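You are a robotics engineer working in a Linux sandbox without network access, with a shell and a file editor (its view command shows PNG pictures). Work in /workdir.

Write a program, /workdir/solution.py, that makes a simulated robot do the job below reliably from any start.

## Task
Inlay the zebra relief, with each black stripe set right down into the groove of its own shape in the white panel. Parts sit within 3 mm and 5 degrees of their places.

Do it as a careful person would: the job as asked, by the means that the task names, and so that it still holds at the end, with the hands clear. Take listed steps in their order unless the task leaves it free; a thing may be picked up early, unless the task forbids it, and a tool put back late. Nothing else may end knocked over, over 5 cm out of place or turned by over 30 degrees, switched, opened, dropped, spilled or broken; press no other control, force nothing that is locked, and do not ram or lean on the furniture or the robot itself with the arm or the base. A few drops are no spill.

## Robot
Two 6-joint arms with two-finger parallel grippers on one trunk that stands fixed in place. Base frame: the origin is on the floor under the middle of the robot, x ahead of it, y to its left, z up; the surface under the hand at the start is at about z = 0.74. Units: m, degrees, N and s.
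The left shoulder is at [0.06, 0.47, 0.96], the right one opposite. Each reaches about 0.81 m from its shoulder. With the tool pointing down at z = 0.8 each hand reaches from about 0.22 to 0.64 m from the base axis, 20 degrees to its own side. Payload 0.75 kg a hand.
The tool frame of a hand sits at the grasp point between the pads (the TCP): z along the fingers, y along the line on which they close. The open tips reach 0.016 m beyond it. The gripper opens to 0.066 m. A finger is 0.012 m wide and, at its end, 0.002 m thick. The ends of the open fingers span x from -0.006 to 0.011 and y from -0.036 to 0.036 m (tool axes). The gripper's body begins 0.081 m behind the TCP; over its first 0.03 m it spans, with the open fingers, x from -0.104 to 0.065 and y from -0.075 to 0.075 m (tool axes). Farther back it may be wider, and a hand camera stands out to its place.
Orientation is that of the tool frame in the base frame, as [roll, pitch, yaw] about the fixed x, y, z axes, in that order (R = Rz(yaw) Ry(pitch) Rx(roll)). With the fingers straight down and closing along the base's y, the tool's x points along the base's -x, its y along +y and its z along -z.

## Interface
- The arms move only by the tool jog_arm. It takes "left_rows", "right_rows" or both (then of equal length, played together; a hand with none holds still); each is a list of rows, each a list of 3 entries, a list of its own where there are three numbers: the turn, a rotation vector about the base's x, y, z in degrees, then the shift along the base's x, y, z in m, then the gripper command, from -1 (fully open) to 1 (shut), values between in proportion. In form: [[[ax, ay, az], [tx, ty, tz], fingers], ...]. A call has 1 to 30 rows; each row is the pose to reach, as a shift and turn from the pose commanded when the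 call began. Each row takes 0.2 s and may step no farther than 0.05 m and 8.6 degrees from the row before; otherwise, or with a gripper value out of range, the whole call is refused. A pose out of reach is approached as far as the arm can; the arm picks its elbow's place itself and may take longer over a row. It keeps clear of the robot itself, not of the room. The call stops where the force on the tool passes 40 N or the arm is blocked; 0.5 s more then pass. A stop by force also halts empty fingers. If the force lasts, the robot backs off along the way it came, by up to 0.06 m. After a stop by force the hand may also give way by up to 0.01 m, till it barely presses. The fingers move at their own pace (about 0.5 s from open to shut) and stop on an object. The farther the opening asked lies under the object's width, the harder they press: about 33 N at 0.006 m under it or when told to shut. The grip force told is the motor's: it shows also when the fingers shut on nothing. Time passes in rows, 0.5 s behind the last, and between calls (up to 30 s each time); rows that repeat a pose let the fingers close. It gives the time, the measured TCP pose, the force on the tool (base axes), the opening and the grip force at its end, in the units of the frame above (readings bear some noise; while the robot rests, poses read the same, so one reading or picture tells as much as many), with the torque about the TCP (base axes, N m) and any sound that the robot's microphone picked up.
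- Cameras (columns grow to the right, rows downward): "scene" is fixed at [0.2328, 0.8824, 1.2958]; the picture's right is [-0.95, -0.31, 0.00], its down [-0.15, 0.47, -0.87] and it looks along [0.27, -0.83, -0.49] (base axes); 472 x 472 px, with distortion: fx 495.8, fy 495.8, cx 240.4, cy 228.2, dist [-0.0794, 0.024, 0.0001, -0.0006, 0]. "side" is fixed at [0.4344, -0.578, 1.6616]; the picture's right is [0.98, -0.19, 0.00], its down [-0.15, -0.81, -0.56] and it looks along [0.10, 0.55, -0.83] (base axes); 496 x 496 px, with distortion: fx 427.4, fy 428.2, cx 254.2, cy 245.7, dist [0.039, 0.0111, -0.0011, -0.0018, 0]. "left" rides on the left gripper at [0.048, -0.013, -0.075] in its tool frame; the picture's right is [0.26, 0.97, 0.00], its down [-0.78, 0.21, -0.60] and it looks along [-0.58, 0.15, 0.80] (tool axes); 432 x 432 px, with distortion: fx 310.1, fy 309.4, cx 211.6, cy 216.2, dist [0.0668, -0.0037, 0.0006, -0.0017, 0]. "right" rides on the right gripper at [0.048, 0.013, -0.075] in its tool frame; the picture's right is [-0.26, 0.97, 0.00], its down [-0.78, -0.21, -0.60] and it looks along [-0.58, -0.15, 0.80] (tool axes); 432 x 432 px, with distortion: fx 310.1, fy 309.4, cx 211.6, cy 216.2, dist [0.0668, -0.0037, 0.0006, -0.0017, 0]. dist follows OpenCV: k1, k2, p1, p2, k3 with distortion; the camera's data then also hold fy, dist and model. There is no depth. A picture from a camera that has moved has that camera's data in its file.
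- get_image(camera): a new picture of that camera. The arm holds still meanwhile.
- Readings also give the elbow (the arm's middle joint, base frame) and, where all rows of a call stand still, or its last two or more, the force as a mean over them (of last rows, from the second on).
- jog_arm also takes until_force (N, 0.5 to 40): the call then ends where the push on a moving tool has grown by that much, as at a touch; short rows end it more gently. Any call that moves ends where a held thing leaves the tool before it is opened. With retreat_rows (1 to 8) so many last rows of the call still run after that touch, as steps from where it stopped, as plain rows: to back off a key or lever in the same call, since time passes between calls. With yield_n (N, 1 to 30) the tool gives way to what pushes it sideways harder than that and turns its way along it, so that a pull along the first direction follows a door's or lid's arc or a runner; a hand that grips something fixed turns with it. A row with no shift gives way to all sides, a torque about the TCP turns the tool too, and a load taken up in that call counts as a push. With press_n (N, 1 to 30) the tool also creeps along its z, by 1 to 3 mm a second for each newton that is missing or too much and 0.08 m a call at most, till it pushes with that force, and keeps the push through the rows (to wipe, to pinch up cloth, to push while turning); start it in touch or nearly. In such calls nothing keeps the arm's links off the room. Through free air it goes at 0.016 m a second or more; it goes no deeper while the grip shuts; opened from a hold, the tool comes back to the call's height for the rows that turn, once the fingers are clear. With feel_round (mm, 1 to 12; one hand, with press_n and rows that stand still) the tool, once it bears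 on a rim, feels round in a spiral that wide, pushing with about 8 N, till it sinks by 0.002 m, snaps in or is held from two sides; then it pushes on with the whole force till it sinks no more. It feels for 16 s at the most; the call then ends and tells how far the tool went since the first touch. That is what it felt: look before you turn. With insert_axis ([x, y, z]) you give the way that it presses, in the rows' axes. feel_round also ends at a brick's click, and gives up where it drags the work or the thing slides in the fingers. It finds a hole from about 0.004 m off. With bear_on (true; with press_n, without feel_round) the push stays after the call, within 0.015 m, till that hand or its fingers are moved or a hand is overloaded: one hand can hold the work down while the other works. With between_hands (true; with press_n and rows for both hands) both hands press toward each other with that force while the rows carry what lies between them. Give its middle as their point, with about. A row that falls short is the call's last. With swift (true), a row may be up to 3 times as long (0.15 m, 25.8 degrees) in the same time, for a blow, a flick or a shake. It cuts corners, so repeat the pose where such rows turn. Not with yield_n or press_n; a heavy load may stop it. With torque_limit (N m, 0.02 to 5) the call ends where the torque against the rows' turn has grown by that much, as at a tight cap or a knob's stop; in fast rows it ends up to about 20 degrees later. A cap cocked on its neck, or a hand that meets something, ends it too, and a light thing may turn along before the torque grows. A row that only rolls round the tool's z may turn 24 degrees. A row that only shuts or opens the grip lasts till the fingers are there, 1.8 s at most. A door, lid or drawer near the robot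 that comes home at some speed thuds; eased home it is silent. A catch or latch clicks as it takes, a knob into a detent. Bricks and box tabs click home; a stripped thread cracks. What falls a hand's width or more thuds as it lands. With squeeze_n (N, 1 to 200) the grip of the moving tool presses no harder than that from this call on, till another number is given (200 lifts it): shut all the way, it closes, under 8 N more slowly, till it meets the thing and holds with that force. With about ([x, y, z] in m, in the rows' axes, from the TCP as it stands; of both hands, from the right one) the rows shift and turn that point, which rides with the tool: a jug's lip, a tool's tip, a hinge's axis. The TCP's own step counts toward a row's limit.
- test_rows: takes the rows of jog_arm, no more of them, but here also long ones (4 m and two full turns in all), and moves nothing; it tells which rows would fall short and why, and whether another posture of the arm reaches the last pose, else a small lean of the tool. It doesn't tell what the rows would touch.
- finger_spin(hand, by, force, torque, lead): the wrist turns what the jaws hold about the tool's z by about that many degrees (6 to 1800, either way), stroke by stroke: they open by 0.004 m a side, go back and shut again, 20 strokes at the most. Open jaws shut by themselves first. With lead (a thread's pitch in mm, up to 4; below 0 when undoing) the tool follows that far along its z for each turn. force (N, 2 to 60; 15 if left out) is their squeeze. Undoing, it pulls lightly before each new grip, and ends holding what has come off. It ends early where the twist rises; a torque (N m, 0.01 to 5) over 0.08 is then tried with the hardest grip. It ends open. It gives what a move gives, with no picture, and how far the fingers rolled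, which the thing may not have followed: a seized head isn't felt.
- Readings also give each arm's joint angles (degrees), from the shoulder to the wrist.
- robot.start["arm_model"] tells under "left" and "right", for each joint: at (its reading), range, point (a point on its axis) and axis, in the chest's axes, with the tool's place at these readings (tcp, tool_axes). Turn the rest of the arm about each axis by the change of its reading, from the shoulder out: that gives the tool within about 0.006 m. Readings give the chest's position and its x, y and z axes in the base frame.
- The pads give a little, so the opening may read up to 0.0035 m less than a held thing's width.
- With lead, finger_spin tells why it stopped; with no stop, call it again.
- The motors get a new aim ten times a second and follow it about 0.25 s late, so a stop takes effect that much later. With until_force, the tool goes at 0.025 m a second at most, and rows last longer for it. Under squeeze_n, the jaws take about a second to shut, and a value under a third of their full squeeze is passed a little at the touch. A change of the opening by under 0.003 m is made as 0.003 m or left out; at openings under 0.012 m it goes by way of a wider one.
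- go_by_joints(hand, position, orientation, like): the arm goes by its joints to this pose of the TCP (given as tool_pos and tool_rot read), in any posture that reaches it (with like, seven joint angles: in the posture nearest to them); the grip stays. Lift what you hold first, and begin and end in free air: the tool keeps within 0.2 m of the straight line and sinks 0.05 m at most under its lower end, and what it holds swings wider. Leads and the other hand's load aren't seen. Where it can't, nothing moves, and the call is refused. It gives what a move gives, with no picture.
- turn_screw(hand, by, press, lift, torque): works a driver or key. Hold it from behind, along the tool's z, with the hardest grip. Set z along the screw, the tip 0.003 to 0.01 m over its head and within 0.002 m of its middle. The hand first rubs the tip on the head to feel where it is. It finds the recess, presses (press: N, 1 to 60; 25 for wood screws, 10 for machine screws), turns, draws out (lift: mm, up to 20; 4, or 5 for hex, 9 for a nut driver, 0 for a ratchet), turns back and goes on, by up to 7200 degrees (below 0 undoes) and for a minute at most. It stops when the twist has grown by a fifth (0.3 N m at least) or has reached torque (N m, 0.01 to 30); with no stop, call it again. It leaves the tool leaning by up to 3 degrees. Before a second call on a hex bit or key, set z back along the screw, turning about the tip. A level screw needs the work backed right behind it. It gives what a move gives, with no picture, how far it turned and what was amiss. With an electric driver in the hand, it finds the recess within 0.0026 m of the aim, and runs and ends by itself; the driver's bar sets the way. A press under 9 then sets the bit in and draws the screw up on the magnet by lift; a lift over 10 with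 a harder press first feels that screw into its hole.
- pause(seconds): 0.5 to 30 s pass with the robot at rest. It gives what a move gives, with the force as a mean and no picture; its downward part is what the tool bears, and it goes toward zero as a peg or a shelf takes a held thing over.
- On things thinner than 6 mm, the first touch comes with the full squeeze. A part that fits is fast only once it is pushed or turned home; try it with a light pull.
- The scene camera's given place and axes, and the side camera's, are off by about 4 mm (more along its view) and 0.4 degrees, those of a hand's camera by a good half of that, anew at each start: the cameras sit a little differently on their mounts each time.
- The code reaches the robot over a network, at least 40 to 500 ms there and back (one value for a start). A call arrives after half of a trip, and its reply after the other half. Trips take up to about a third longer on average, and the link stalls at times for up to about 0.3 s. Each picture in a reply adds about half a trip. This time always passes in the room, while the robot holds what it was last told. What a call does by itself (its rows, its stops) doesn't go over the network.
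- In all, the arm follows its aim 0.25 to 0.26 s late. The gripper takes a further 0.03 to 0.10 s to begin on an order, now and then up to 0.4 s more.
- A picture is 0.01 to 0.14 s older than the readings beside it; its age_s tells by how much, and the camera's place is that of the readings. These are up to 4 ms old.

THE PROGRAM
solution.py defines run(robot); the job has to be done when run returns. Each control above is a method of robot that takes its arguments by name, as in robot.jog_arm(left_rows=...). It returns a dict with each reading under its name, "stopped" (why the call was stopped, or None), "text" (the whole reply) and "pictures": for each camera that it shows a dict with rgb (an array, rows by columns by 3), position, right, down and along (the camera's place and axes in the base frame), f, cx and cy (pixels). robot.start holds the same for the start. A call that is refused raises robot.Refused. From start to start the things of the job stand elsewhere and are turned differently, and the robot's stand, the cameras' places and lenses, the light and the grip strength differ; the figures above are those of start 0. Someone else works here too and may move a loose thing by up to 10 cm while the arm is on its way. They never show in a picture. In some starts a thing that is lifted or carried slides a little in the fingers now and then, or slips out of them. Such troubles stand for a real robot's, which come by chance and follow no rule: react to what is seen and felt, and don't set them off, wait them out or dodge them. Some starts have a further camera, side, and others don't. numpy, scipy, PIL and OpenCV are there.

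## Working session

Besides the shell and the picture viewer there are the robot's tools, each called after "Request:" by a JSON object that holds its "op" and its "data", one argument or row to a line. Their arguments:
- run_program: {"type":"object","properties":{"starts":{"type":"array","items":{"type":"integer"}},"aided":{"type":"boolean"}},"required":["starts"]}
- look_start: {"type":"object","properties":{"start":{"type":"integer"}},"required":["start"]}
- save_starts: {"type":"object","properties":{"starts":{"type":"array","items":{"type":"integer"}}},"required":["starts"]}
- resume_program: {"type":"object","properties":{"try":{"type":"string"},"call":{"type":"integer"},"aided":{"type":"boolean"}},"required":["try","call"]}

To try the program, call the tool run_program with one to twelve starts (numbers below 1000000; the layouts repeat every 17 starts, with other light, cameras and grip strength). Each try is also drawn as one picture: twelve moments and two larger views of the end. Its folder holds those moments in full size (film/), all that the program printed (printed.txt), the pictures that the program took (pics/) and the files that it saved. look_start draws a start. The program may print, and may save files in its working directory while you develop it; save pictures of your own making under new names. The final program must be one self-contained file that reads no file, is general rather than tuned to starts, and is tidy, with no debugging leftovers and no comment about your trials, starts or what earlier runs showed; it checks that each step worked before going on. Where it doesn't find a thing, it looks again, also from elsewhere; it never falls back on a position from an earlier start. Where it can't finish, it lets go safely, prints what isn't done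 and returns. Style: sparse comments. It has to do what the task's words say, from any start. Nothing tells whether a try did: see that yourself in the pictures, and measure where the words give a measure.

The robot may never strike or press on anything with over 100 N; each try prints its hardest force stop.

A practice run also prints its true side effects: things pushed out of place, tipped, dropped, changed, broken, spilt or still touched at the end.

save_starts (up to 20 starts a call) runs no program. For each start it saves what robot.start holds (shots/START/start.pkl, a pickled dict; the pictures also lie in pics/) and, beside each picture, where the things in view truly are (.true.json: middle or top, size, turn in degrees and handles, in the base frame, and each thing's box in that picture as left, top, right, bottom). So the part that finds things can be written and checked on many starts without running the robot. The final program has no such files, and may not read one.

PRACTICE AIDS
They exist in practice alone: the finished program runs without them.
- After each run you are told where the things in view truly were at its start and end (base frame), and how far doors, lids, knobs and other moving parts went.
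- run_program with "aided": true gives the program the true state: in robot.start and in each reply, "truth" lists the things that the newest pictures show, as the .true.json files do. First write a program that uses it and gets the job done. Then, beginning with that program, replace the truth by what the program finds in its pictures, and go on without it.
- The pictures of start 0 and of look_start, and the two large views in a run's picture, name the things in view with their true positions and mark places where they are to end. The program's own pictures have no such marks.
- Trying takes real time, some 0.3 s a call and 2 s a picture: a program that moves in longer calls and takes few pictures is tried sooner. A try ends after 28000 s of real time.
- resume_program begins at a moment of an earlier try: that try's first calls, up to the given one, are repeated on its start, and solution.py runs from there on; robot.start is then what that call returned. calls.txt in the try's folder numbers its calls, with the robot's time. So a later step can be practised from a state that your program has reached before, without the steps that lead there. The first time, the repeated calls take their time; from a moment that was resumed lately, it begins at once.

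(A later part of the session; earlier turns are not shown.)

```bash
cd /workdir && ls && ls src dev runs && wc -l src/* && cat build.py && cat src/a_geom.py src/b_kit.py
```

```text
build.py
dev
pics
runs
shots
solution.py
src
start0
view
dev:
base.py
c1.pkl
c1.py
c2.py
d1.py
d2.py
d3.py
f1.py
f2.py
f3.py
fake0.py
g1.py
h1.py
ih1.py
ih2.py
ih3.py
k1.pkl
k1.py
k2.py
k3.pkl
k3.py
k4.py
k5.py
kin.py
l1.py
l2.py
l3.py
lay.py
m1.py
m2.pkl
m2.py
m3.pkl
m3.py
m4.pkl
m4.py
m5.pkl
m5.py
mont.py
mv.py
old_edges.txt
p1.py
p2.py
pl1.py
plot.py
poly.pkl
reach.py
rect0.npy
s1.py
s2.py
s3.py
s4.py
s5.py
sh1.pkl
sh1.py
sh2.pkl
sh2.py
sv1.py
t1.py
truth.py
v10.py
vis0.py
x2.py
x3.py
x4.py
x5.py

runs:
002_start7
003_start7
004_start7
006_start7
007_start7
008_start3
008_start7
009_start3
010_start3
011_start3
012_start0
012_start1
012_start11
012_start12
012_start15
012_start16
012_start2
012_start26
012_start3
012_start4
012_start5
012_start8

src:
a_geom.py
b_kit.py
c_vision.py
d_kin.py
e_arm.py
f_plan.py
lines.txt
   88 src/a_geom.py
  141 src/b_kit.py
  231 src/c_vision.py
   72 src/d_kin.py
  161 src/e_arm.py
   68 src/f_plan.py
   22 src/lines.txt
  783 total
import sys,glob
mode=sys.argv[1]; extra=sys.argv[2:]
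files=sorted(glob.glob('src/[a-z]_*.py'))
s=''.join(open(f).read() for f in files)
if mode=='final':
    s=''.join(l for l in s.splitlines(True) if '#DBG' not in l)
else:
    s=s.replace('import cv2\n','import cv2, pickle, time\nLOG=[]\nimport numpy as np\nnp.set_printoptions(suppress=True,linewidth=200,precision=2)\n',1)
    s+=''.join(open(f).read() for f in extra)
open('solution.py','w').write(s); compile(s,'solution.py','exec'); print(len(s.splitlines()),'lines')
from collections import namedtuple

import cv2
import numpy as np
from scipy import ndimage, optimize
from scipy.spatial import cKDTree
from scipy.spatial.transform import Rotation

MM = 0.001
DEG = np.pi / 180
UP = np.array([0.0, 0.0, 1.0])
TABLE = 0.74
CRUISE = TABLE + 0.065
MOVES, VIEWS = [], []  #DBG


# ---------------------------------------------------------------- geometry

def frame(R=np.eye(3), p=(0, 0, 0)):
    R, p = np.asarray(R, float), np.asarray(p, float)
    T = np.zeros(np.broadcast_shapes(R.shape[:-2], p.shape[:-1]) + (4, 4))
    T[..., :3, :3], T[..., :3, 3], T[..., 3, 3] = R, p, 1
    return T


def shift(x=0.0, y=0.0, z=0.0):
    return frame(p=(x, y, z))


def turn(axis, angle):
    """Rotation (or rotations) about x, y or z, given as 0, 1 or 2."""
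    angle = np.asarray(angle, float)
    T = np.zeros(angle.shape + (4, 4)) + np.eye(4)
    i, j = (axis + 1) % 3, (axis + 2) % 3
    T[..., i, i] = T[..., j, j] = np.cos(angle)
    T[..., j, i], T[..., i, j] = np.sin(angle), -np.sin(angle)
    return T


def flat(x, y, yaw, z):
    return shift(x, y, z) @ turn(2, yaw)


def inverse(T):
    R = np.swapaxes(T[..., :3, :3], -1, -2)
    return frame(R, -(R @ T[..., :3, 3:])[..., 0])


def apply(T, points):
    return points @ np.swapaxes(T[..., :3, :3], -1, -2) + T[..., None, :3, 3]


def twist(v):
    return frame(Rotation.from_rotvec(v[:3]).as_matrix(), v[3:])


def untwist(T):
    return np.r_[Rotation.from_matrix(T[:3, :3]).as_rotvec(), T[:3, 3]]


def heading(T):
    return np.arctan2(T[1, 0], T[0, 0])


def norm(v):
    return np.linalg.norm(v, axis=-1)


def unit(v):
    return v / (norm(v)[..., None] + 1e-12)


def downward(position, yaw, lean=0.0, tilt=0.0):
    """Tool pointing down, its camera behind it as seen along yaw; lean swings the tips forward, tilt sideways."""
    return frame(p=position) @ turn(2, yaw) @ turn(0, tilt) @ turn(1, np.pi - np.asarray(lean))


def attitude(T):
    """Yaw, lean and tilt of a tool that points roughly down."""
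    return np.array([np.arctan2(-T[0, 1], T[1, 1]), np.arctan2(-T[2, 0], -T[2, 2]), np.arcsin(T[2, 1])])


def wrapped(angle):
    return (angle + np.pi) % (2 * np.pi) - np.pi


def raised(T, height):
    return shift(z=height) @ T


# ---------------------------------------------------------------- the kit

# Centre lines of the grooves (x, y in mm from the middle of the panel's top), wide end first.
CENTRE_LINES = [
    [87.51, 126.09, 77.79, 121.58, 67.25, 120.33, 56.16, 123.91, 47.67, 127.65],
    [87.22, 91.75, 74.36, 87.66, 62.42, 85.15, 49.75, 85.80, 37.45, 88.76, 26.26, 94.33, 17.75, 103.58, 12.06,
     114.86, 6.83, 126.45],
    [87.09, 55.90, 75.09, 52.89, 63.06, 50.48, 50.81, 50.44, 38.48, 52.80, 26.49, 53.99, 14.81, 50.83, 3.70,
     45.55],
    [87.02, 21.04, 74.44, 18.52, 62.95, 16.20, 51.92, 13.58, 40.67, 10.94, 29.42, 6.97, 20.00, -0.01, 13.01,
     -9.42, 8.28, -20.18, 6.65, -31.55, 6.24, -43.89],
    [60.10, -125.38, 55.14, -113.73, 50.08, -101.93, 46.38, -89.64, 43.70, -77.14, 42.27, -64.29, 43.49, -51.68,
     48.08, -39.74, 55.45, -29.24, 65.51, -21.60, 77.03, -17.64, 90.04, -14.24],
    [89.35, -55.45, 80.85, -64.01, 78.68, -75.69, 81.41, -87.51, 86.42, -98.56, 93.57, -108.56],
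    [22.00, -125.41, 17.95, -116.54, 13.78, -105.34, 11.27, -93.85, 9.67, -83.91],
    [-28.23, 124.42, -24.41, 115.26, -21.10, 104.59, -20.71, 93.46, -21.74, 83.92],
    [-15.80, -125.34, -20.97, -112.86, -24.96, -100.94, -27.10, -88.19, -27.90, -75.03, -28.05, -62.43, -27.99,
     -50.34, -27.90, -38.16, -27.33, -25.58, -25.81, -12.87, -22.66, -0.66, -18.26, 12.14],
    [-63.89, 124.61, -57.48, 112.16, -53.74, 99.52, -54.82, 85.54, -55.07, 72.63, -49.57, 60.42, -42.07, 49.37],
    [-58.97, 15.12, -61.55, 3.43, -63.00, -8.16, -62.05, -19.95, -60.40, -31.42, -60.28, -43.06, -62.32, -54.49,
     -65.18, -66.01],
    [-58.48, -125.63, -64.79, -114.04, -74.71, -105.82, -86.31, -99.75, -92.50, -88.37, -95.84, -75.82],
    [-91.44, 87.11, -89.57, 73.59, -89.03, 61.49, -90.59, 48.98, -92.82, 36.89, -94.25, 24.71, -94.95, 12.56,
     -95.40, 0.41, -95.84, -12.02],
]
PANEL_HALF = np.array([0.115, 0.150])
PANEL_TOP = TABLE + 0.022
DEPTH, PLAY = 5 * MM, 1.08 * MM


def ribs(index, inset=0.0):
    """Middles, cross directions and half widths of the sections along a groove, its rounded ends included."""
    line = np.reshape(CENTRE_LINES[index], (-1, 2)) * MM
    along = unit(np.gradient(line, axis=0))
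    head, tail = np.array([5.68, 3.64]) * MM, np.array([3.01, 4.73]) * MM
    middle = np.vstack([line[0] - np.outer(head - inset * np.array([0.85, 0.45]), along[0]), line,
                        line[-1] + np.outer(tail - inset * np.array([0.25, 0.75]), along[-1])])
    across = np.pad(along, ((2, 2), (0, 0)), "edge")[:, ::-1] * [-1, 1]
    half = np.r_[3.87, 7.04, np.linspace(8.75, 5.68, len(line)), 4.51, 2.42] * MM
    return middle, across, half - inset * np.r_[1, 0.9, np.ones(len(line)), 0.85, 0.35]


def along_ring(corners, step):
    """Points along a counter-clockwise polygon, with their outward normals."""
    points, normals = [], []
    for a, b in zip(corners, np.roll(corners, -1, 0)):
        n = max(1, round(norm(b - a) / step))
        points.append(a + np.outer((np.arange(n) + 0.5) / n, b - a))
        normals.append(np.tile(unit(b - a)[::-1] * [1, -1], (n, 1)))
    return np.vstack(points), np.vstack(normals)


def lifted(points, z=0.0):
    return np.c_[points, np.full(len(points), z)]


def groove(index):
    middle, across, half = ribs(index)
    return np.vstack([middle - half[:, None] * across, (middle + half[:, None] * across)[::-1]])


GROOVES = [groove(i) for i in range(len(CENTRE_LINES))]
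BORDER = PANEL_HALF * [[1, 1], [-1, 1], [-1, -1], [1, -1]]


class Panel:
    """The edges of the panel's white top; their normals point to the white."""
    glint, inverted = 0.0, 0.0

    def __init__(self):
        rings = [along_ring(g, 2.5 * MM) for g in GROOVES] + [along_ring(BORDER[::-1], 4 * MM)]
        self.points, self.normals = (lifted(np.vstack(part)) for part in zip(*rings))

    def outline(self, view, pose):
        return self.points, np.cross(UP, self.normals), self.normals


class Stripe:
    """A stripe in the panel's axes, its underside at z = 0; its outline is its silhouette in a view."""
    glint, inverted = 1.6 * MM, 0.6

    def __init__(self, index):
        middle, across, half = ribs(index, PLAY)
        top = np.r_[13, 16, np.linspace(18, 17.5, len(half) - 4), 16, 13] * MM
        dome = np.pad(np.linspace(4.9, 3.7, len(half) - 4), 2, "edge") * MM
        ys = np.outer(half, [1, 1, 0.88, 0.55, 0, -0.55, -0.88, -1, -1])
        zs = np.pad(top[:, None] - np.outer(dome, [1, 0.5, 0.13, 0, 0.13, 0.5, 1]), ((0, 0), (1, 1)))
        self.centre = np.r_[np.average(middle[2:-2], 0, half[2:-2]), 0]
        self.line, self.half = lifted(middle) - self.centre, half
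        self.sections = np.dstack([middle[:, None] + ys[..., None] * across[:, None], zs]) - self.centre
        self.ring = np.vstack([self.sections[:, 0], self.sections[::-1, -1]])
        self.rim = lifted(along_ring(self.ring[:, :2], 4 * MM)[0], 15 * MM)
        self.seat = shift(*self.centre[:2], -DEPTH)
        self.trace()

    def trace(self):
        v, w = self.sections, np.roll(self.sections, -1, 1)
        faces = unit(np.cross(v[1:] - w[:-1], v[:-1] - w[1:]))
        ends = [np.broadcast_to(unit(v[i].mean(0) * [1, 1, 0] - v[j].mean(0) * [1, 1, 0]), v[:1].shape)
                for i, j in ((0, 1), (-1, -2))]
        ringed = np.vstack([ends[0], faces, ends[1]])
        groups = [(v[:-1], v[1:], faces, np.roll(faces, 1, 1)), (v, w, ringed[1:], ringed[:-1])]
        a, b, left, right = (np.vstack([part.reshape(-1, 3) for part in parts]) for parts in zip(*groups))
        count = np.ceil(norm(b - a) / (2.5 * MM)).astype(int)
        edge = np.repeat(np.arange(len(a)), count)
        share = np.concatenate([(np.arange(n) + 0.5) / n for n in count])
        self.points = a[edge] + share[:, None] * (b - a)[edge]
        self.tangents, self.faces = unit(b - a)[edge], np.stack([left[edge], right[edge]])

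    def solids(self, pose):
        placed = apply(pose, self.sections)
        return np.concatenate([placed[:-1], placed[1:]], 1)

    def outline(self, view, pose):
        eye = (inverse(pose) @ view.pose)[:3, 3]
        facing = (self.faces * (eye - self.points)).sum(2) > 0
        rim = facing[0] != facing[1]
        points, tangents, outward = self.points[rim], self.tangents[rim], self.faces[:, rim].sum(0)
        aside = unit(np.cross(tangents, eye - points))
        aside *= np.sign((aside * outward).sum(1))[:, None]
        beside = points + aside * 1.5 * norm(eye - points)[:, None] / view.focal[0]
        clear = ~view.at(view.draw(self.solids(pose)), view.project(apply(pose, beside)))
        return points[clear], tangents[clear], aside[clear]


PANEL = Panel()
STRIPES = [Stripe(i) for i in range(len(GROOVES))]

FINGER = np.array([[7.8, 0.4, 16], [-3.3, 0.4, 16], [7.8, 2.2, 16], [-3.3, 2.2, 16],
                   [22.5, 6.5, -52], [-21, 5.2, -55], [22, 32, -52], [-21, 32, -55]]) * MM
KNUCKLE = np.array([[x, y, z] for y in (7, 32)
                    for x, z in ((19, -38), (24.5, -44), (27, -52), (24, -60), (0, -65), (0, -38))]) * MM
BODY = np.array([[x, y, z] for z in (-81, -125) for x, y in
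                 ((-104, -45), (-104, 45), (-45, -75), (-45, 75), (45, -75), (45, 75), (70, -45), (70, 45))]) * MM
TIP = np.array([2.3, 0, 16]) * MM


def fingers(opening, parts=(FINGER, KNUCKLE)):
    return [(part + [0, opening / 2, 0]) * [1, side, 1] for side in (1, -1) for part in parts]
```

```bash
cd /workdir && cat src/c_vision.py
```

```text
# ---------------------------------------------------------------- vision

def sample(image, uv):
    if not uv.size:
        return np.zeros(uv.shape[:-1] + image.shape[2:])
    return cv2.remap(image, uv.astype(np.float32), None, cv2.INTER_LINEAR, borderMode=cv2.BORDER_REPLICATE)


def camera_pose(picture):
    u, _, vt = np.linalg.svd(np.column_stack([picture["right"], picture["down"], picture["along"]]))
    return frame(u @ vt, picture["position"])


class View:
    def __init__(self, picture):
        self.rgb = np.asarray(picture["rgb"], np.float32)
        self.focal = np.array([picture["f"], picture.get("fy", picture["f"])])
        self.centre = np.array([picture["cx"], picture["cy"]])
        self.dist = np.array(picture.get("dist", np.zeros(5)), float)
        self.pose = camera_pose(picture)
        self.hand = np.zeros(self.rgb.shape[:2], bool)
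        self.dulled = {}

    def pixels(self, local):
        depth = np.maximum(local[..., 2], 2 * MM)
        x, y = local[..., 0] / depth, local[..., 1] / depth
        r = np.minimum(x * x + y * y, 1.5)
        k1, k2, p1, p2, k3 = self.dist
        gain = 1 + r * (k1 + r * (k2 + r * k3))
        xy = np.clip(x * y, -1, 1)
        uv = np.stack([x * gain + 2 * p1 * xy + p2 * (r + 2 * np.minimum(x * x, r)),
                       y * gain + 2 * p2 * xy + p1 * (r + 2 * np.minimum(y * y, r))], -1)
        return np.clip(uv * self.focal + self.centre, -2e4, 2e4)

    def project(self, points):
        return self.pixels((points - self.pose[:3, 3]) @ self.pose[:3, :3])

    def inside(self, uv, margin=0):
        return ((uv >= margin) & (uv <= np.array(self.hand.shape[::-1]) - 1 - margin)).all(-1)

    def at(self, mask, uv):
        """The mask's values at these pixels; true beyond the picture."""
        ij = np.clip(np.round(uv).astype(int), 0, np.array(mask.shape[::-1]) - 1)
        return mask[ij[..., 1], ij[..., 0]] | ~self.inside(uv, 1)

    def worth(self, points):
        """How well points are shown: from near and from above."""
        ray = self.pose[:3, 3] - points
        return np.maximum(ray[..., 2], 0) ** 4 / norm(ray) ** 6 / 10

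    def draw(self, solids, grow=0):
        """The pixels covered by convex solids, each given by its corners."""
        mask = np.zeros(self.hand.shape, np.uint8)
        for corners in solids:
            hull = cv2.convexHull(np.round(self.project(corners) * 8).astype(np.int32))
            cv2.fillConvexPoly(mask, hull, 1, shift=3)
        return cv2.dilate(mask, disc(grow)) > 0

    def edges(self, uv, normal, reach, glint, inverted):
        """How far along each normal the best step in colour lies, and whether there is one.

        Highlights up to the radius `glint` are ignored; a step from light to dark counts by the share `inverted`.
        """
        if glint not in self.dulled:
            self.dulled[glint] = cv2.morphologyEx(self.rgb, cv2.MORPH_OPEN, disc(glint))
        steps = np.arange(-np.ceil(reach) - 4, np.ceil(reach) + 4.1, 0.5)
        at, aside = uv[:, None] + steps[:, None] * normal[:, None], normal[:, None, ::-1] * [1, -1]
        line = sum(sample(self.dulled[glint], at + d * aside) for d in (-1.5, 0, 1.5)) / 3
        rise = line[:, 4:] - line[:, :-4]
        sharp = rise[:, 4:-4] - (rise[:, 8:] + rise[:, :-8]) / 2
        strength = np.where((sharp * rise[:, 4:-4]).sum(-1) > 0, norm(sharp) / np.sqrt(3), 0)
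        peak, light, steps = strength[:, 1:-1], line[:, 7:-7].mean(-1), steps[7:-7]
        score = np.where(sharp[:, 1:-1].sum(-1) > 0, 1, inverted) * np.sqrt(peak / (light + 25))
        score *= (peak >= strength[:, 2:]) & (peak > strength[:, :-2]) & (peak > 3 + 0.04 * light)
        rows, best = np.arange(len(uv)), (score * np.exp(-0.5 * (steps / reach) ** 2)).argmax(1)
        a, b, c = (strength[rows, best + i] for i in range(3))
        return steps[best] + 0.25 * (a - c) / np.minimum(a - 2 * b + c, -1e-6) + EDGE_BIAS, score[rows, best] > 0


EDGE_BIAS = 0.2


class Fit:
    """The pose of a model whose outline lies on the edges in the views.

    `spread` tells how far it may stray from `guess`: turns about and shifts along its own axes.
    """

    def __init__(self, model, views, guess, spread, reaches, hidden=None, start=None):
        self.pose = guess if start is None else start
        hidden = hidden or [view.hand for view in views]
        prior = np.diag(1 / np.square(spread))
        for reach in reaches:
            parts = [self.measure(model, view, mask, reach) for view, mask in zip(views, hidden)]
            slope, offset, found, width = (np.concatenate(part) for part in zip(*parts))
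            strayed, step = untwist(inverse(guess) @ self.pose), np.zeros(6)
            for _ in range(4):
                weight = found / (1 + ((offset - slope @ step) / width) ** 2) ** 2 / (2 * width) ** 2
                self.information = slope.T @ (slope * weight[:, None]) + prior
                step = np.linalg.solve(self.information, slope.T @ (weight * offset) - prior @ strayed)
            self.pose = self.pose @ twist(step)
        misses = np.abs(offset - slope @ step)[found]
        self.count = int((misses < 1).sum())
        self.share = self.count / max(len(found), 1)
        self.quality = np.exp(-0.5 * (misses / 0.6) ** 2).sum() / (len(found) + 3)

    def measure(self, model, view, hidden, reach):
        points, tangents, outward = model.outline(view, self.pose)
        to_camera = inverse(view.pose) @ self.pose
        local = apply(to_camera, points)
        uv = view.pixels(local)
        slopes = np.stack([view.pixels(local + 1e-5 * axis) - uv for axis in to_camera[:3, :3].T], -1) / 1e-5
        normal = unit(np.einsum("nij,nj->ni", slopes, tangents))[:, ::-1] * [1, -1]
        gradient = np.einsum("ni,nij->nj", normal, slopes)
        facing = np.sign((gradient * outward).sum(1))[:, None]
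        normal, gradient = normal * facing, gradient * facing
        usable = view.inside(uv, 3) & ~view.at(hidden, uv + 2.5 * normal) & ~view.at(view.hand, uv)
        points, uv, normal, gradient = points[usable], uv[usable], normal[usable], gradient[usable]
        scale = view.focal[0] / max(np.median(local[usable, 2]), 0.05) if usable.any() else 0
        pixels = np.clip(reach * scale, 2, 30)
        offset, found = view.edges(uv, normal, pixels, round(model.glint * scale * (reach > 3 * MM)), model.inverted)
        return np.c_[np.cross(points, gradient), gradient], offset, found, np.full(len(uv), pixels / 3)


def spread(tilt, yaw, slide, rise):
    return np.array([tilt * DEG, tilt * DEG, yaw * DEG, slide * MM, slide * MM, rise * MM])


def grid(x, y, z):
    return np.stack(np.broadcast_arrays(x[:, None], y[None], z), -1)


def relief(image, valid):
    blur = lambda a: cv2.GaussianBlur(a.astype(np.float32), (0, 0), 2.5)
    return (np.clip(image - blur(image * valid) / (blur(valid) + 1e-6), -0.3, 0.3) * valid).astype(np.float32)


def panel_guesses(view, yaws, cell=4 * MM):
    """Likely poses of the panel, by matching its pattern against the picture seen from above."""
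    xs, ys = np.arange(0.1, 0.9, cell), np.arange(-0.5, 0.6, cell)
    uv = view.project(grid(xs, ys, PANEL_TOP))
    valid = ~view.at(view.hand, uv)
    seen = relief(np.log(sample(view.rgb, uv)[..., 2] + 10), valid)
    half = int(norm(PANEL_HALF) / cell) + 3
    found = []
    for yaw in yaws:
        pattern = np.zeros((2 * half + 1,) * 2, np.uint8)
        for rings, value in (([BORDER], 255), (GROOVES, 0)):
            rings = [(ring @ turn(2, yaw)[:2, :2].T / cell + half)[:, ::-1] * 16 for ring in rings]
            cv2.fillPoly(pattern, [np.round(ring).astype(np.int32) for ring in rings], value, cv2.LINE_AA, 4)
        pattern = relief(pattern / 300, np.ones(pattern.shape))
        match = cv2.filter2D(seen, -1, pattern, borderType=cv2.BORDER_CONSTANT)
        i, j = np.unravel_index(match.argmax(), match.shape)
        found.append((match[i, j], flat(xs[i], ys[j], yaw, PANEL_TOP)))
    return [pose for _, pose in sorted(found, key=lambda f: -f[0])[:4]]


def track_panel(view, guess, hidden=None, rough=False):
    reaches = np.array([9, 9, 7, 7, 5, 5, 3, 2, 1, 0.6] if rough else [4, 3, 2, 1, 0.6]) * MM
    fit = Fit(PANEL, [view], guess, spread(4, 5, 20, 10), reaches, None if hidden is None else [hidden])
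    fit.good = fit.count > 60 and fit.share > 0.7
    return fit


def find_panel(view, yaws):
    return max((track_panel(view, guess, rough=True) for guess in panel_guesses(view, yaws)), key=lambda f: f.count)


def on_panel(panel, points, margin=0.0):
    return (np.abs(apply(inverse(panel), points)[..., :2]) < PANEL_HALF + margin).all(-1)


def disc(radius):
    return cv2.getStructuringElement(cv2.MORPH_ELLIPSE, (2 * radius + 1, 2 * radius + 1))


class Plan:
    """The views merged into a plan of the table: +1 where something narrow and black lies, -1 where not."""
    CELL = 2.5 * MM

    def __init__(self, views, panel, low, high):
        self.views, self.panel = views, panel
        self.xs, self.ys = (np.arange(a, b, self.CELL) for a, b in zip(low, high))
        self.points = grid(self.xs, self.ys, 0.0)
        self.points[..., 2] = np.where(on_panel(panel, self.points), PANEL_TOP + 6 * MM, TABLE + 9 * MM)
        total, weights = 0.0, 0.02
        for view in views:
            uv = view.project(self.points)
            weight = ~view.at(view.hand, uv) * view.worth(self.points)
            light = np.log(sample(view.rgb[..., :2].max(-1), uv) + 8)
            light = cv2.morphologyEx(light, cv2.MORPH_OPEN, disc(1))
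            depth = cv2.morphologyEx(light, cv2.MORPH_BLACKHAT, disc(9))
            total, weights = total + weight * np.clip((depth - 0.65) / 0.3, -1, 1), weights + weight
        self.black = (total / weights).astype(np.float32)

    def footprint(self, index, pose, shape):
        mask = np.zeros(shape, np.uint8)
        ring = apply(pose, STRIPES[index].ring)[:, 1::-1] / self.CELL
        return cv2.fillPoly(mask, [np.round(ring * 16).astype(np.int32)], 1, shift=4)

    def guesses(self, index, count):
        """The poses at which a stripe's footprint covers the most black."""
        half = int(norm(STRIPES[index].ring).max() / self.CELL) + 4
        found = []
        for yaw in np.arange(0, 360, 6) * DEG:
            inner = self.footprint(index, flat(half * self.CELL, half * self.CELL, yaw, 0), (2 * half + 1,) * 2)
            outer = cv2.dilate(inner, disc(3)) - cv2.dilate(inner, disc(1))
            match = cv2.filter2D(self.black, -1, inner / inner.sum() - outer / outer.sum()) / 2
            for i, j in np.argwhere((match > 0.4) & (match == cv2.dilate(match, disc(4)))):
                found.append((match[i, j], self.points[i, j], yaw))
        kept = []
        for score, point, yaw in sorted(found, key=lambda f: -f[0]):
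            if len(kept) < count and all(norm(point - p) > 20 * MM or abs(wrapped(yaw - y)) > 1 for s, p, y in kept):
                kept.append((score, point, yaw))
        return [(s, flat(*p[:2], yaw, p[2] - 9 * MM)) for s, p, yaw in kept]


def fit_stripe(index, views, guess, leeway=spread(0.3, 8, 6, 0.5)):
    """A stripe's pose near a guess and how well it fits, from the few views that show it best."""
    points = apply(guess, STRIPES[index].line + 9 * MM * UP)
    shown = np.array([(~view.at(view.hand, view.project(points))).mean() for view in views])
    worth = shown ** 4 * [view.worth(guess[:3, 3]) for view in views] + 1e-9
    best = [i for i in np.argsort(worth)[::-1][:3] if worth[i] >= 0.25 * worth.max()]
    fits = [Fit(STRIPES[index], [views[i]], guess, leeway, STRIPE_REACHES) for i in best]
    quality = np.array([fit.quality for fit in fits])
    return np.average(quality, weights=worth[best] ** 0.5), fits[np.argmax(quality ** 4 * worth[best])].pose


STRIPE_REACHES = np.array([5, 3.5, 2.5, 1.5, 1, 0.7]) * MM
```

```bash
cd /workdir && cat src/d_kin.py src/e_arm.py src/f_plan.py
```

```text
# ---------------------------------------------------------------- arms

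UPPER_ARM, FOREARM, HAND, CRANK = 0.3059, 0.300, 0.1997, 11.31 * DEG
SIGN = {"left": -1, "right": 1}
LOWEST = np.array([-170, -95, 32, -170, 10, -171]) * DEG
HIGHEST = np.array([170, 69, 170, 170, 122, 171]) * DEG


def shoulder(side):
    return np.array([0.06, -0.47 * SIGN[side], 0.96])


def forward(side, q):
    s = SIGN[side]
    upper = frame(p=shoulder(side)) @ turn(2, s * q[..., 0]) @ turn(1, q[..., 1] + CRANK) @ shift(z=UPPER_ARM)
    wrist = upper @ turn(1, q[..., 2] - CRANK) @ shift(z=FOREARM)
    return wrist @ turn(2, s * q[..., 3]) @ turn(1, q[..., 4]) @ turn(2, s * q[..., 5]) @ shift(z=HAND)


def joints(side, T):
    """Elbow-up joint angles for a tool pose (or poses); the arm is stretched toward one beyond reach."""
    s = SIGN[side]
    w = T[..., :3, 3] - HAND * T[..., :3, 2] - shoulder(side)
    d = np.clip(norm(w), 0.01, UPPER_ARM + FOREARM - 1e-9)
    waist = np.arctan2(w[..., 1], w[..., 0])
    slope = np.arctan2(norm(w[..., :2]), w[..., 2])
    upper = slope - np.arccos((UPPER_ARM ** 2 + d * d - FOREARM ** 2) / (2 * UPPER_ARM * d)) - CRANK
    fore = slope + np.arccos((FOREARM ** 2 + d * d - UPPER_ARM ** 2) / (2 * FOREARM * d))
    M = turn(1, -fore) @ turn(2, -waist) @ T
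    return np.stack([s * waist, upper, fore - upper, s * np.arctan2(M[..., 1, 2], M[..., 0, 2]),
                     np.arccos(np.clip(M[..., 2, 2], -1, 1)), s * np.arctan2(M[..., 2, 1], -M[..., 2, 0])], -1)


class Calibration:
    """Joint offsets and the true seats of an arm and its camera, learnt from views of the panel."""
    SPREAD = np.r_[np.array([1.5, 1, 1, 3, 3, 3]) * DEG, spread(0.3, 0.3, 12, 6), spread(0.25, 0.25, 2.5, 2.5)]

    def __init__(self, side, mount):
        self.side, self.drawn_mount = side, mount
        self.adopt(np.zeros(18))

    def adopt(self, values):
        self.values, self.offsets = values, values[:6]
        self.seat = shift(*shoulder(self.side)) @ twist(values[6:12]) @ shift(*-shoulder(self.side))
        self.mount = twist(values[12:]) @ self.drawn_mount

    def tool(self, q):
        return self.seat @ forward(self.side, q + self.offsets)

    def joints(self, tool):
        return joints(self.side, inverse(self.seat) @ tool) - self.offsets

    def learn(self, sightings, panel):
        """Fits sightings of the panel, which lies at the given pose; returns the mean squared miss in sigmas."""
        q, seen, weight = map(np.array, zip(*sightings))

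        def misses(scaled):
            self.adopt(scaled * self.SPREAD)
            error = inverse(self.tool(q) @ self.mount @ seen) @ panel
            error = np.c_[Rotation.from_matrix(error[:, :3, :3]).as_rotvec(), error[:, :3, 3]]
            return np.einsum("nij,nj->ni", weight, error).ravel()

        best = optimize.least_squares(lambda x: np.r_[misses(x), x], self.values / self.SPREAD)
        return np.mean(misses(best.x) ** 2)


def sighting(view, fit):
    """Joint readings, the panel's pose in the camera's frame and the weight that it deserves."""
    doubt = np.linalg.inv(fit.information) + np.diag(spread(0.03, 0.03, 0.15, 0.15) ** 2)
    return view.q, inverse(view.pose) @ fit.pose, np.linalg.cholesky(np.linalg.inv(doubt)).T


class Trouble(Exception):
    """A step didn't work out."""


def stretch(q):
    return UPPER_ARM * np.sin(q[..., 1] + CRANK) + FOREARM * np.sin(q[..., 1] + q[..., 2])


def sag(q):
    """How far the joints' aims must lie from where they are to rest, against gravity."""
    return np.array([0, -2.9 * stretch(q), -0.27, 0, 0, 0]) * DEG


def lag(q):
    """How far friction lets each joint trail its aim."""
    return np.array([0.14, max(0.9, 2.35 * stretch(q)), 0.4, 0.17, 0.25, 0.19]) * DEG


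def tips(tool):
    return tool[..., :3, 3] + tool[..., :3, :3] @ TIP


def tool_at(tip, yaw, lean=0.0, tilt=0.0):
    return downward(tip, yaw, lean, tilt) @ shift(*-TIP)


class Arm:
    """Moves to true tool poses, leading each joint by the lag that its friction causes."""
    SPAN = 0.594

    def __init__(self, robot, side):
        self.robot, self.side = robot, side
        self.read(robot.start)
        mount = inverse(forward(side, self.q)) @ camera_pose(robot.start["pictures"][side])
        self.model = Calibration(side, mount)
        self.aim = self.q + sag(self.q)
        self.grip, self.fence, self.parked = -1.0, np.array([0.55, 0.0, TABLE]), False

    def read(self, reply):
        rotation = Rotation.from_euler("xyz", reply[self.side + "_tool_rot"], degrees=True).as_matrix()
        self.q = joints(self.side, frame(rotation, reply[self.side + "_tool_pos"]))
        self.opening = reply[self.side + "_gripper_width"]
        self.reply = reply  #DBG

    @property
    def tool(self):
        return self.model.tool(self.q)

    def strain(self, tools):
        """The cost of tool poses: it grows toward the joints' limits, most as the arm comes straight."""
        q = self.model.joints(tools)
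        low, high = ((margin / DEG - 2) for margin in (q - LOWEST, HIGHEST - q))
        cost = np.maximum(1 - low / [15, 15, 32, 15, 15, 15], 0) ** 2 @ [2, 2, 6, 2, 3, 2]
        cost += 2 * (np.maximum(1 - high / 15, 0) ** 2).sum(-1)
        return np.where(np.minimum(low, high).min(-1) > 0, cost, np.inf)

    def look(self):
        view = View(self.robot.get_image(camera=self.side)["pictures"][self.side])
        view.q = joints(self.side, view.pose @ inverse(self.model.drawn_mount))
        view.opening = self.opening
        view.side = self.side  #DBG
        view.time = self.reply["time_s"]  #DBG
        VIEWS.append(view)  #DBG
        return self.place(view)

    def place(self, view):
        view.tool = self.model.tool(view.q)
        view.pose = view.tool @ self.model.mount
        view.hand = view.draw([apply(view.tool, part) for part in fingers(view.opening)], 4)
        return view

    def send(self, aims, touching=False):
        """Plays joint aims as rows; raises Trouble where the robot cuts them short."""
        steps, self.parked = [], False
        for a, b in zip([self.aim, *aims], aims):
            change = untwist(inverse(forward(self.side, a)) @ forward(self.side, b))
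            count = int(max(norm(change[:3]) / (8.3 * DEG), norm(change[3:]) / (47 * MM))) + 1
            steps += list(np.linspace(a, b, count + 1)[1:])
        for first in range(0, len(steps), 30):
            batch, origin, before = steps[first:first + 30], forward(self.side, self.aim), self.q
            rows = [[Rotation.from_matrix(T[:3, :3] @ origin[:3, :3].T).as_rotvec(degrees=True).tolist(),
                     (T - origin)[:3, 3].tolist(), self.grip] for T in forward(self.side, np.array(batch))]
            reply = self.robot.jog_arm(**{self.side + "_rows": rows})
            self.read(reply)
            MOVES.append((self.side, touching, before, self.aim, np.array(batch), self.q, reply["time_s"]))  #DBG
            rest, band = self.q + sag(self.q), lag(self.q)
            if reply["stopped"] or "short" in reply["text"]:
                print('STOP', reply["stopped"], reply["text"][:300])  #DBG
                self.aim = rest
                raise Trouble(f"the {self.side} arm was stopped: {reply['stopped'] or 'out of reach'}")
            self.aim = batch[-1]
            if not touching and first + 30 >= len(steps):
                lead = np.clip(self.aim - rest, -band, band)
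                moved = (self.q - before) * np.sign(lead) > 0.15 * DEG
                self.aim = rest + np.where(moved & (np.abs(lead) > band / 2), band * np.sign(lead), lead)

    def follow(self, tools, touching=False):
        path = self.model.joints(np.array(tools))
        path[:, 5] = np.clip(np.unwrap(np.r_[self.q[5], path[:, 5]])[1:], -174 * DEG, 174 * DEG)
        lead, aims = self.aim - self.q - sag(self.q), []
        for a, b in zip([self.q, *path], path):
            lead = np.clip(lead + lag(b) * (b - a) / (0.06 * DEG), -lag(b), lag(b))
            aims.append(b + sag(b) + lead)
        self.send(aims + aims[-1:], touching)

    def within_reach(self, tools):
        wrist = apply(inverse(self.model.seat), tools[..., :3, 3] - HAND * tools[..., :3, 2]) - shoulder(self.side)
        radius = norm(wrist[..., :2])
        excess = radius - np.clip(radius, 0.2, np.sqrt(self.SPAN ** 2 - wrist[..., 2] ** 2))
        return frame(p=-(excess / radius)[..., None] * wrist * [1, 1, 0]).reshape(tools.shape) @ tools

    def overhang(self, tools):
        """How far the gripper's body reaches beyond the fence, behind which the leaflet stands."""
        body = apply(tools, BODY) - self.fence
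        return np.minimum(body[..., 0] - 0.5 * body[..., 2], 0.29 - np.abs(body[..., 1])).max(-1)

    def line(self, start, goal, step):
        """Tool poses that take the fingertips straight to a goal, turning the way that the wrist allows."""
        angles, change = attitude(start), wrapped(attitude(goal) - attitude(start))
        rolls = self.model.joints(np.array([start, goal]))[:, [0, 5]] * SIGN[self.side]
        expected = (rolls[1] - rolls[0]) @ [1, -1]
        change[0] = expected + wrapped(change[0] - expected)
        count = int(max(norm(tips(goal) - tips(start)) / step, norm(change) / (7 * DEG))) + 1
        share = np.arange(1, count + 1)[:, None] / count
        return tool_at(tips(start) + share * (tips(goal) - tips(start)), *(angles + share * change).T)

    def move(self, goal, step=10 * MM, touching=False):
        self.follow(self.line(self.tool, goal, step), touching)

    def travel(self, goal):
        """Goes up, across and down, clear of the things on the table."""
        start = self.tool
        a, b = (raised(T, max(0, CRUISE - tips(T)[2])) for T in (start, goal))
        across = self.line(a, b, 30 * MM)
        beyond, row = self.overhang(across), np.arange(1, len(across) + 1)
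        allowed = np.maximum(np.maximum(self.overhang(a) - row * 0.01, beyond[-1] - (len(across) - row) * 0.01), 0)
        across = frame(p=np.outer(np.maximum(beyond - allowed, 0), [-1, 0, 0])) @ across
        rise = [*self.line(start, a, 15 * MM), a] if tips(start)[2] < CRUISE - 8 * MM else []
        fall = [b, *self.line(b, goal, 10 * MM)] if tips(goal)[2] < CRUISE - 1 * MM else []
        self.follow([*rise, *self.within_reach(across[:-1]), b, *fall])

    def watch(self, point, distance, yaw, lean, tilt=0.0):
        """The reachable pose nearest to one that shows a point between the fingertips."""
        tool = tool_at(point, yaw, lean, tilt)
        ray = (tool @ self.model.mount)[:3, 3] - point
        tool = shift(*ray * max(distance / norm(ray) - 1, (CRUISE - point[2]) / ray[2])) @ tool
        return self.within_reach(shift(-max(self.overhang(tool), 0)) @ tool)

    def park(self):
        if not self.parked:
            self.travel(tool_at(shoulder(self.side) * [0, 0.9, 1] + [0.3, 0, 0], 0))
            self.parked = True

        self.grip = float(np.clip(1 - opening / (33 * MM), -1, 1))

    def set_fingers(self, opening):
        self.set_grip(opening)
        self.send([self.aim], touching=True)


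# ---------------------------------------------------------------- planning

Job = namedtuple("Job", "cost index arm hold width rest")


class Grasps:
    """Ways to hold a stripe: tool poses in its frame, with its widths there and their costs."""

    def __init__(self, stripe, tilts):
        line, half = stripe.line[2:-2], stripe.half[2:-2]
        choices = np.meshgrid(np.arange(len(line) - 1), [0, np.pi], np.arange(-30, 43, 6) * DEG, np.array(tilts) * DEG)
        segment, flip, lean, tilt = (choice.ravel() for choice in choices)
        middle, along = (line[1:] + line[:-1])[segment] / 2, np.diff(line, axis=0)[segment]
        tip = middle + np.outer(7 + 5 * np.abs(np.sin(lean)) + 5 * np.abs(np.sin(tilt)), UP * MM)
        self.holds = tool_at(tip, np.arctan2(along[:, 1], along[:, 0]) + flip, lean, tilt)
        self.widths = (half[1:] + half[:-1])[segment]
        self.costs = (norm(middle) / (25 * MM)) ** 2 + (lean / (25 * DEG)) ** 2 + (tilt / (7 * DEG)) ** 2


LEVEL_GRASPS = [Grasps(stripe, [0]) for stripe in STRIPES]
ALL_GRASPS = [Grasps(stripe, [0, -8, 8, -16, 16, -24, 24]) for stripe in STRIPES]


def room(tools, widths, obstacles):
    """The gap between the nearest obstacle and fingers that are shut to these widths."""
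    x, y, z = np.moveaxis(apply(inverse(tools), obstacles) - TIP, -1, 0)
    beside = np.abs(y) - np.asarray(widths)[..., None] / 2 - 2.2 * MM + 0.43 * z
    return np.maximum.reduce([np.abs(x) - 6 * MM + 0.25 * z, beside, 3 * z]).min(-1, initial=0.05)


class Layout:
    """Where the panel and the stripes lie, and what can be done with them."""

    def __init__(self):
        self.panel = None
        self.places, self.inlaid = {}, set()

    def seat(self, index):
        return self.panel @ STRIPES[index].seat

    def poses(self, without=None):
        poses = {**self.places, **{index: self.seat(index) for index in self.inlaid}}
        return {index: pose for index, pose in poses.items() if index != without}

    def obstacles(self, without=None):
        """Points along the upper edges of the panel and the stripes."""
        edges = [apply(pose, STRIPES[index].rim) for index, pose in self.poses(without).items()]
        return np.vstack([apply(self.panel, lifted(along_ring(BORDER, 6 * MM)[0])), *edges])

    def effort(self, arm, tools, widths, obstacles):
        """The cost of bringing the fingers to these poses."""
        body = apply(tools, BODY)
        ground = np.where(on_panel(self.panel, body, 0.06), PANEL_TOP + 13 * MM, TABLE + 18 * MM)
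        headroom = (body[..., 2] - ground).min(-1)
        cost = arm.strain(raised(tools, 0.03)) + (np.maximum(arm.overhang(tools), 0) / (25 * MM)) ** 2
        cost += np.where(headroom > 3 * MM, 3 * np.maximum(1 - headroom / (20 * MM), 0) ** 2, np.inf)
        free = np.isfinite(cost)
        if free.any() and len(obstacles):
            near = cKDTree(tips(tools[free])).query(obstacles)[0] < 0.05
            gap = room(tools[free], np.broadcast_to(widths, free.shape)[free], obstacles[near])
            cost[free] += np.where(gap > 1 * MM, 8 * np.maximum(1 - gap / (14 * MM), 0) ** 2, np.inf)
        return cost

    def inlay_costs(self, arm, index):
        grasps = LEVEL_GRASPS[index]
        return 2 * grasps.costs + self.effort(arm, self.seat(index) @ grasps.holds, grasps.widths, self.obstacles(index))
```

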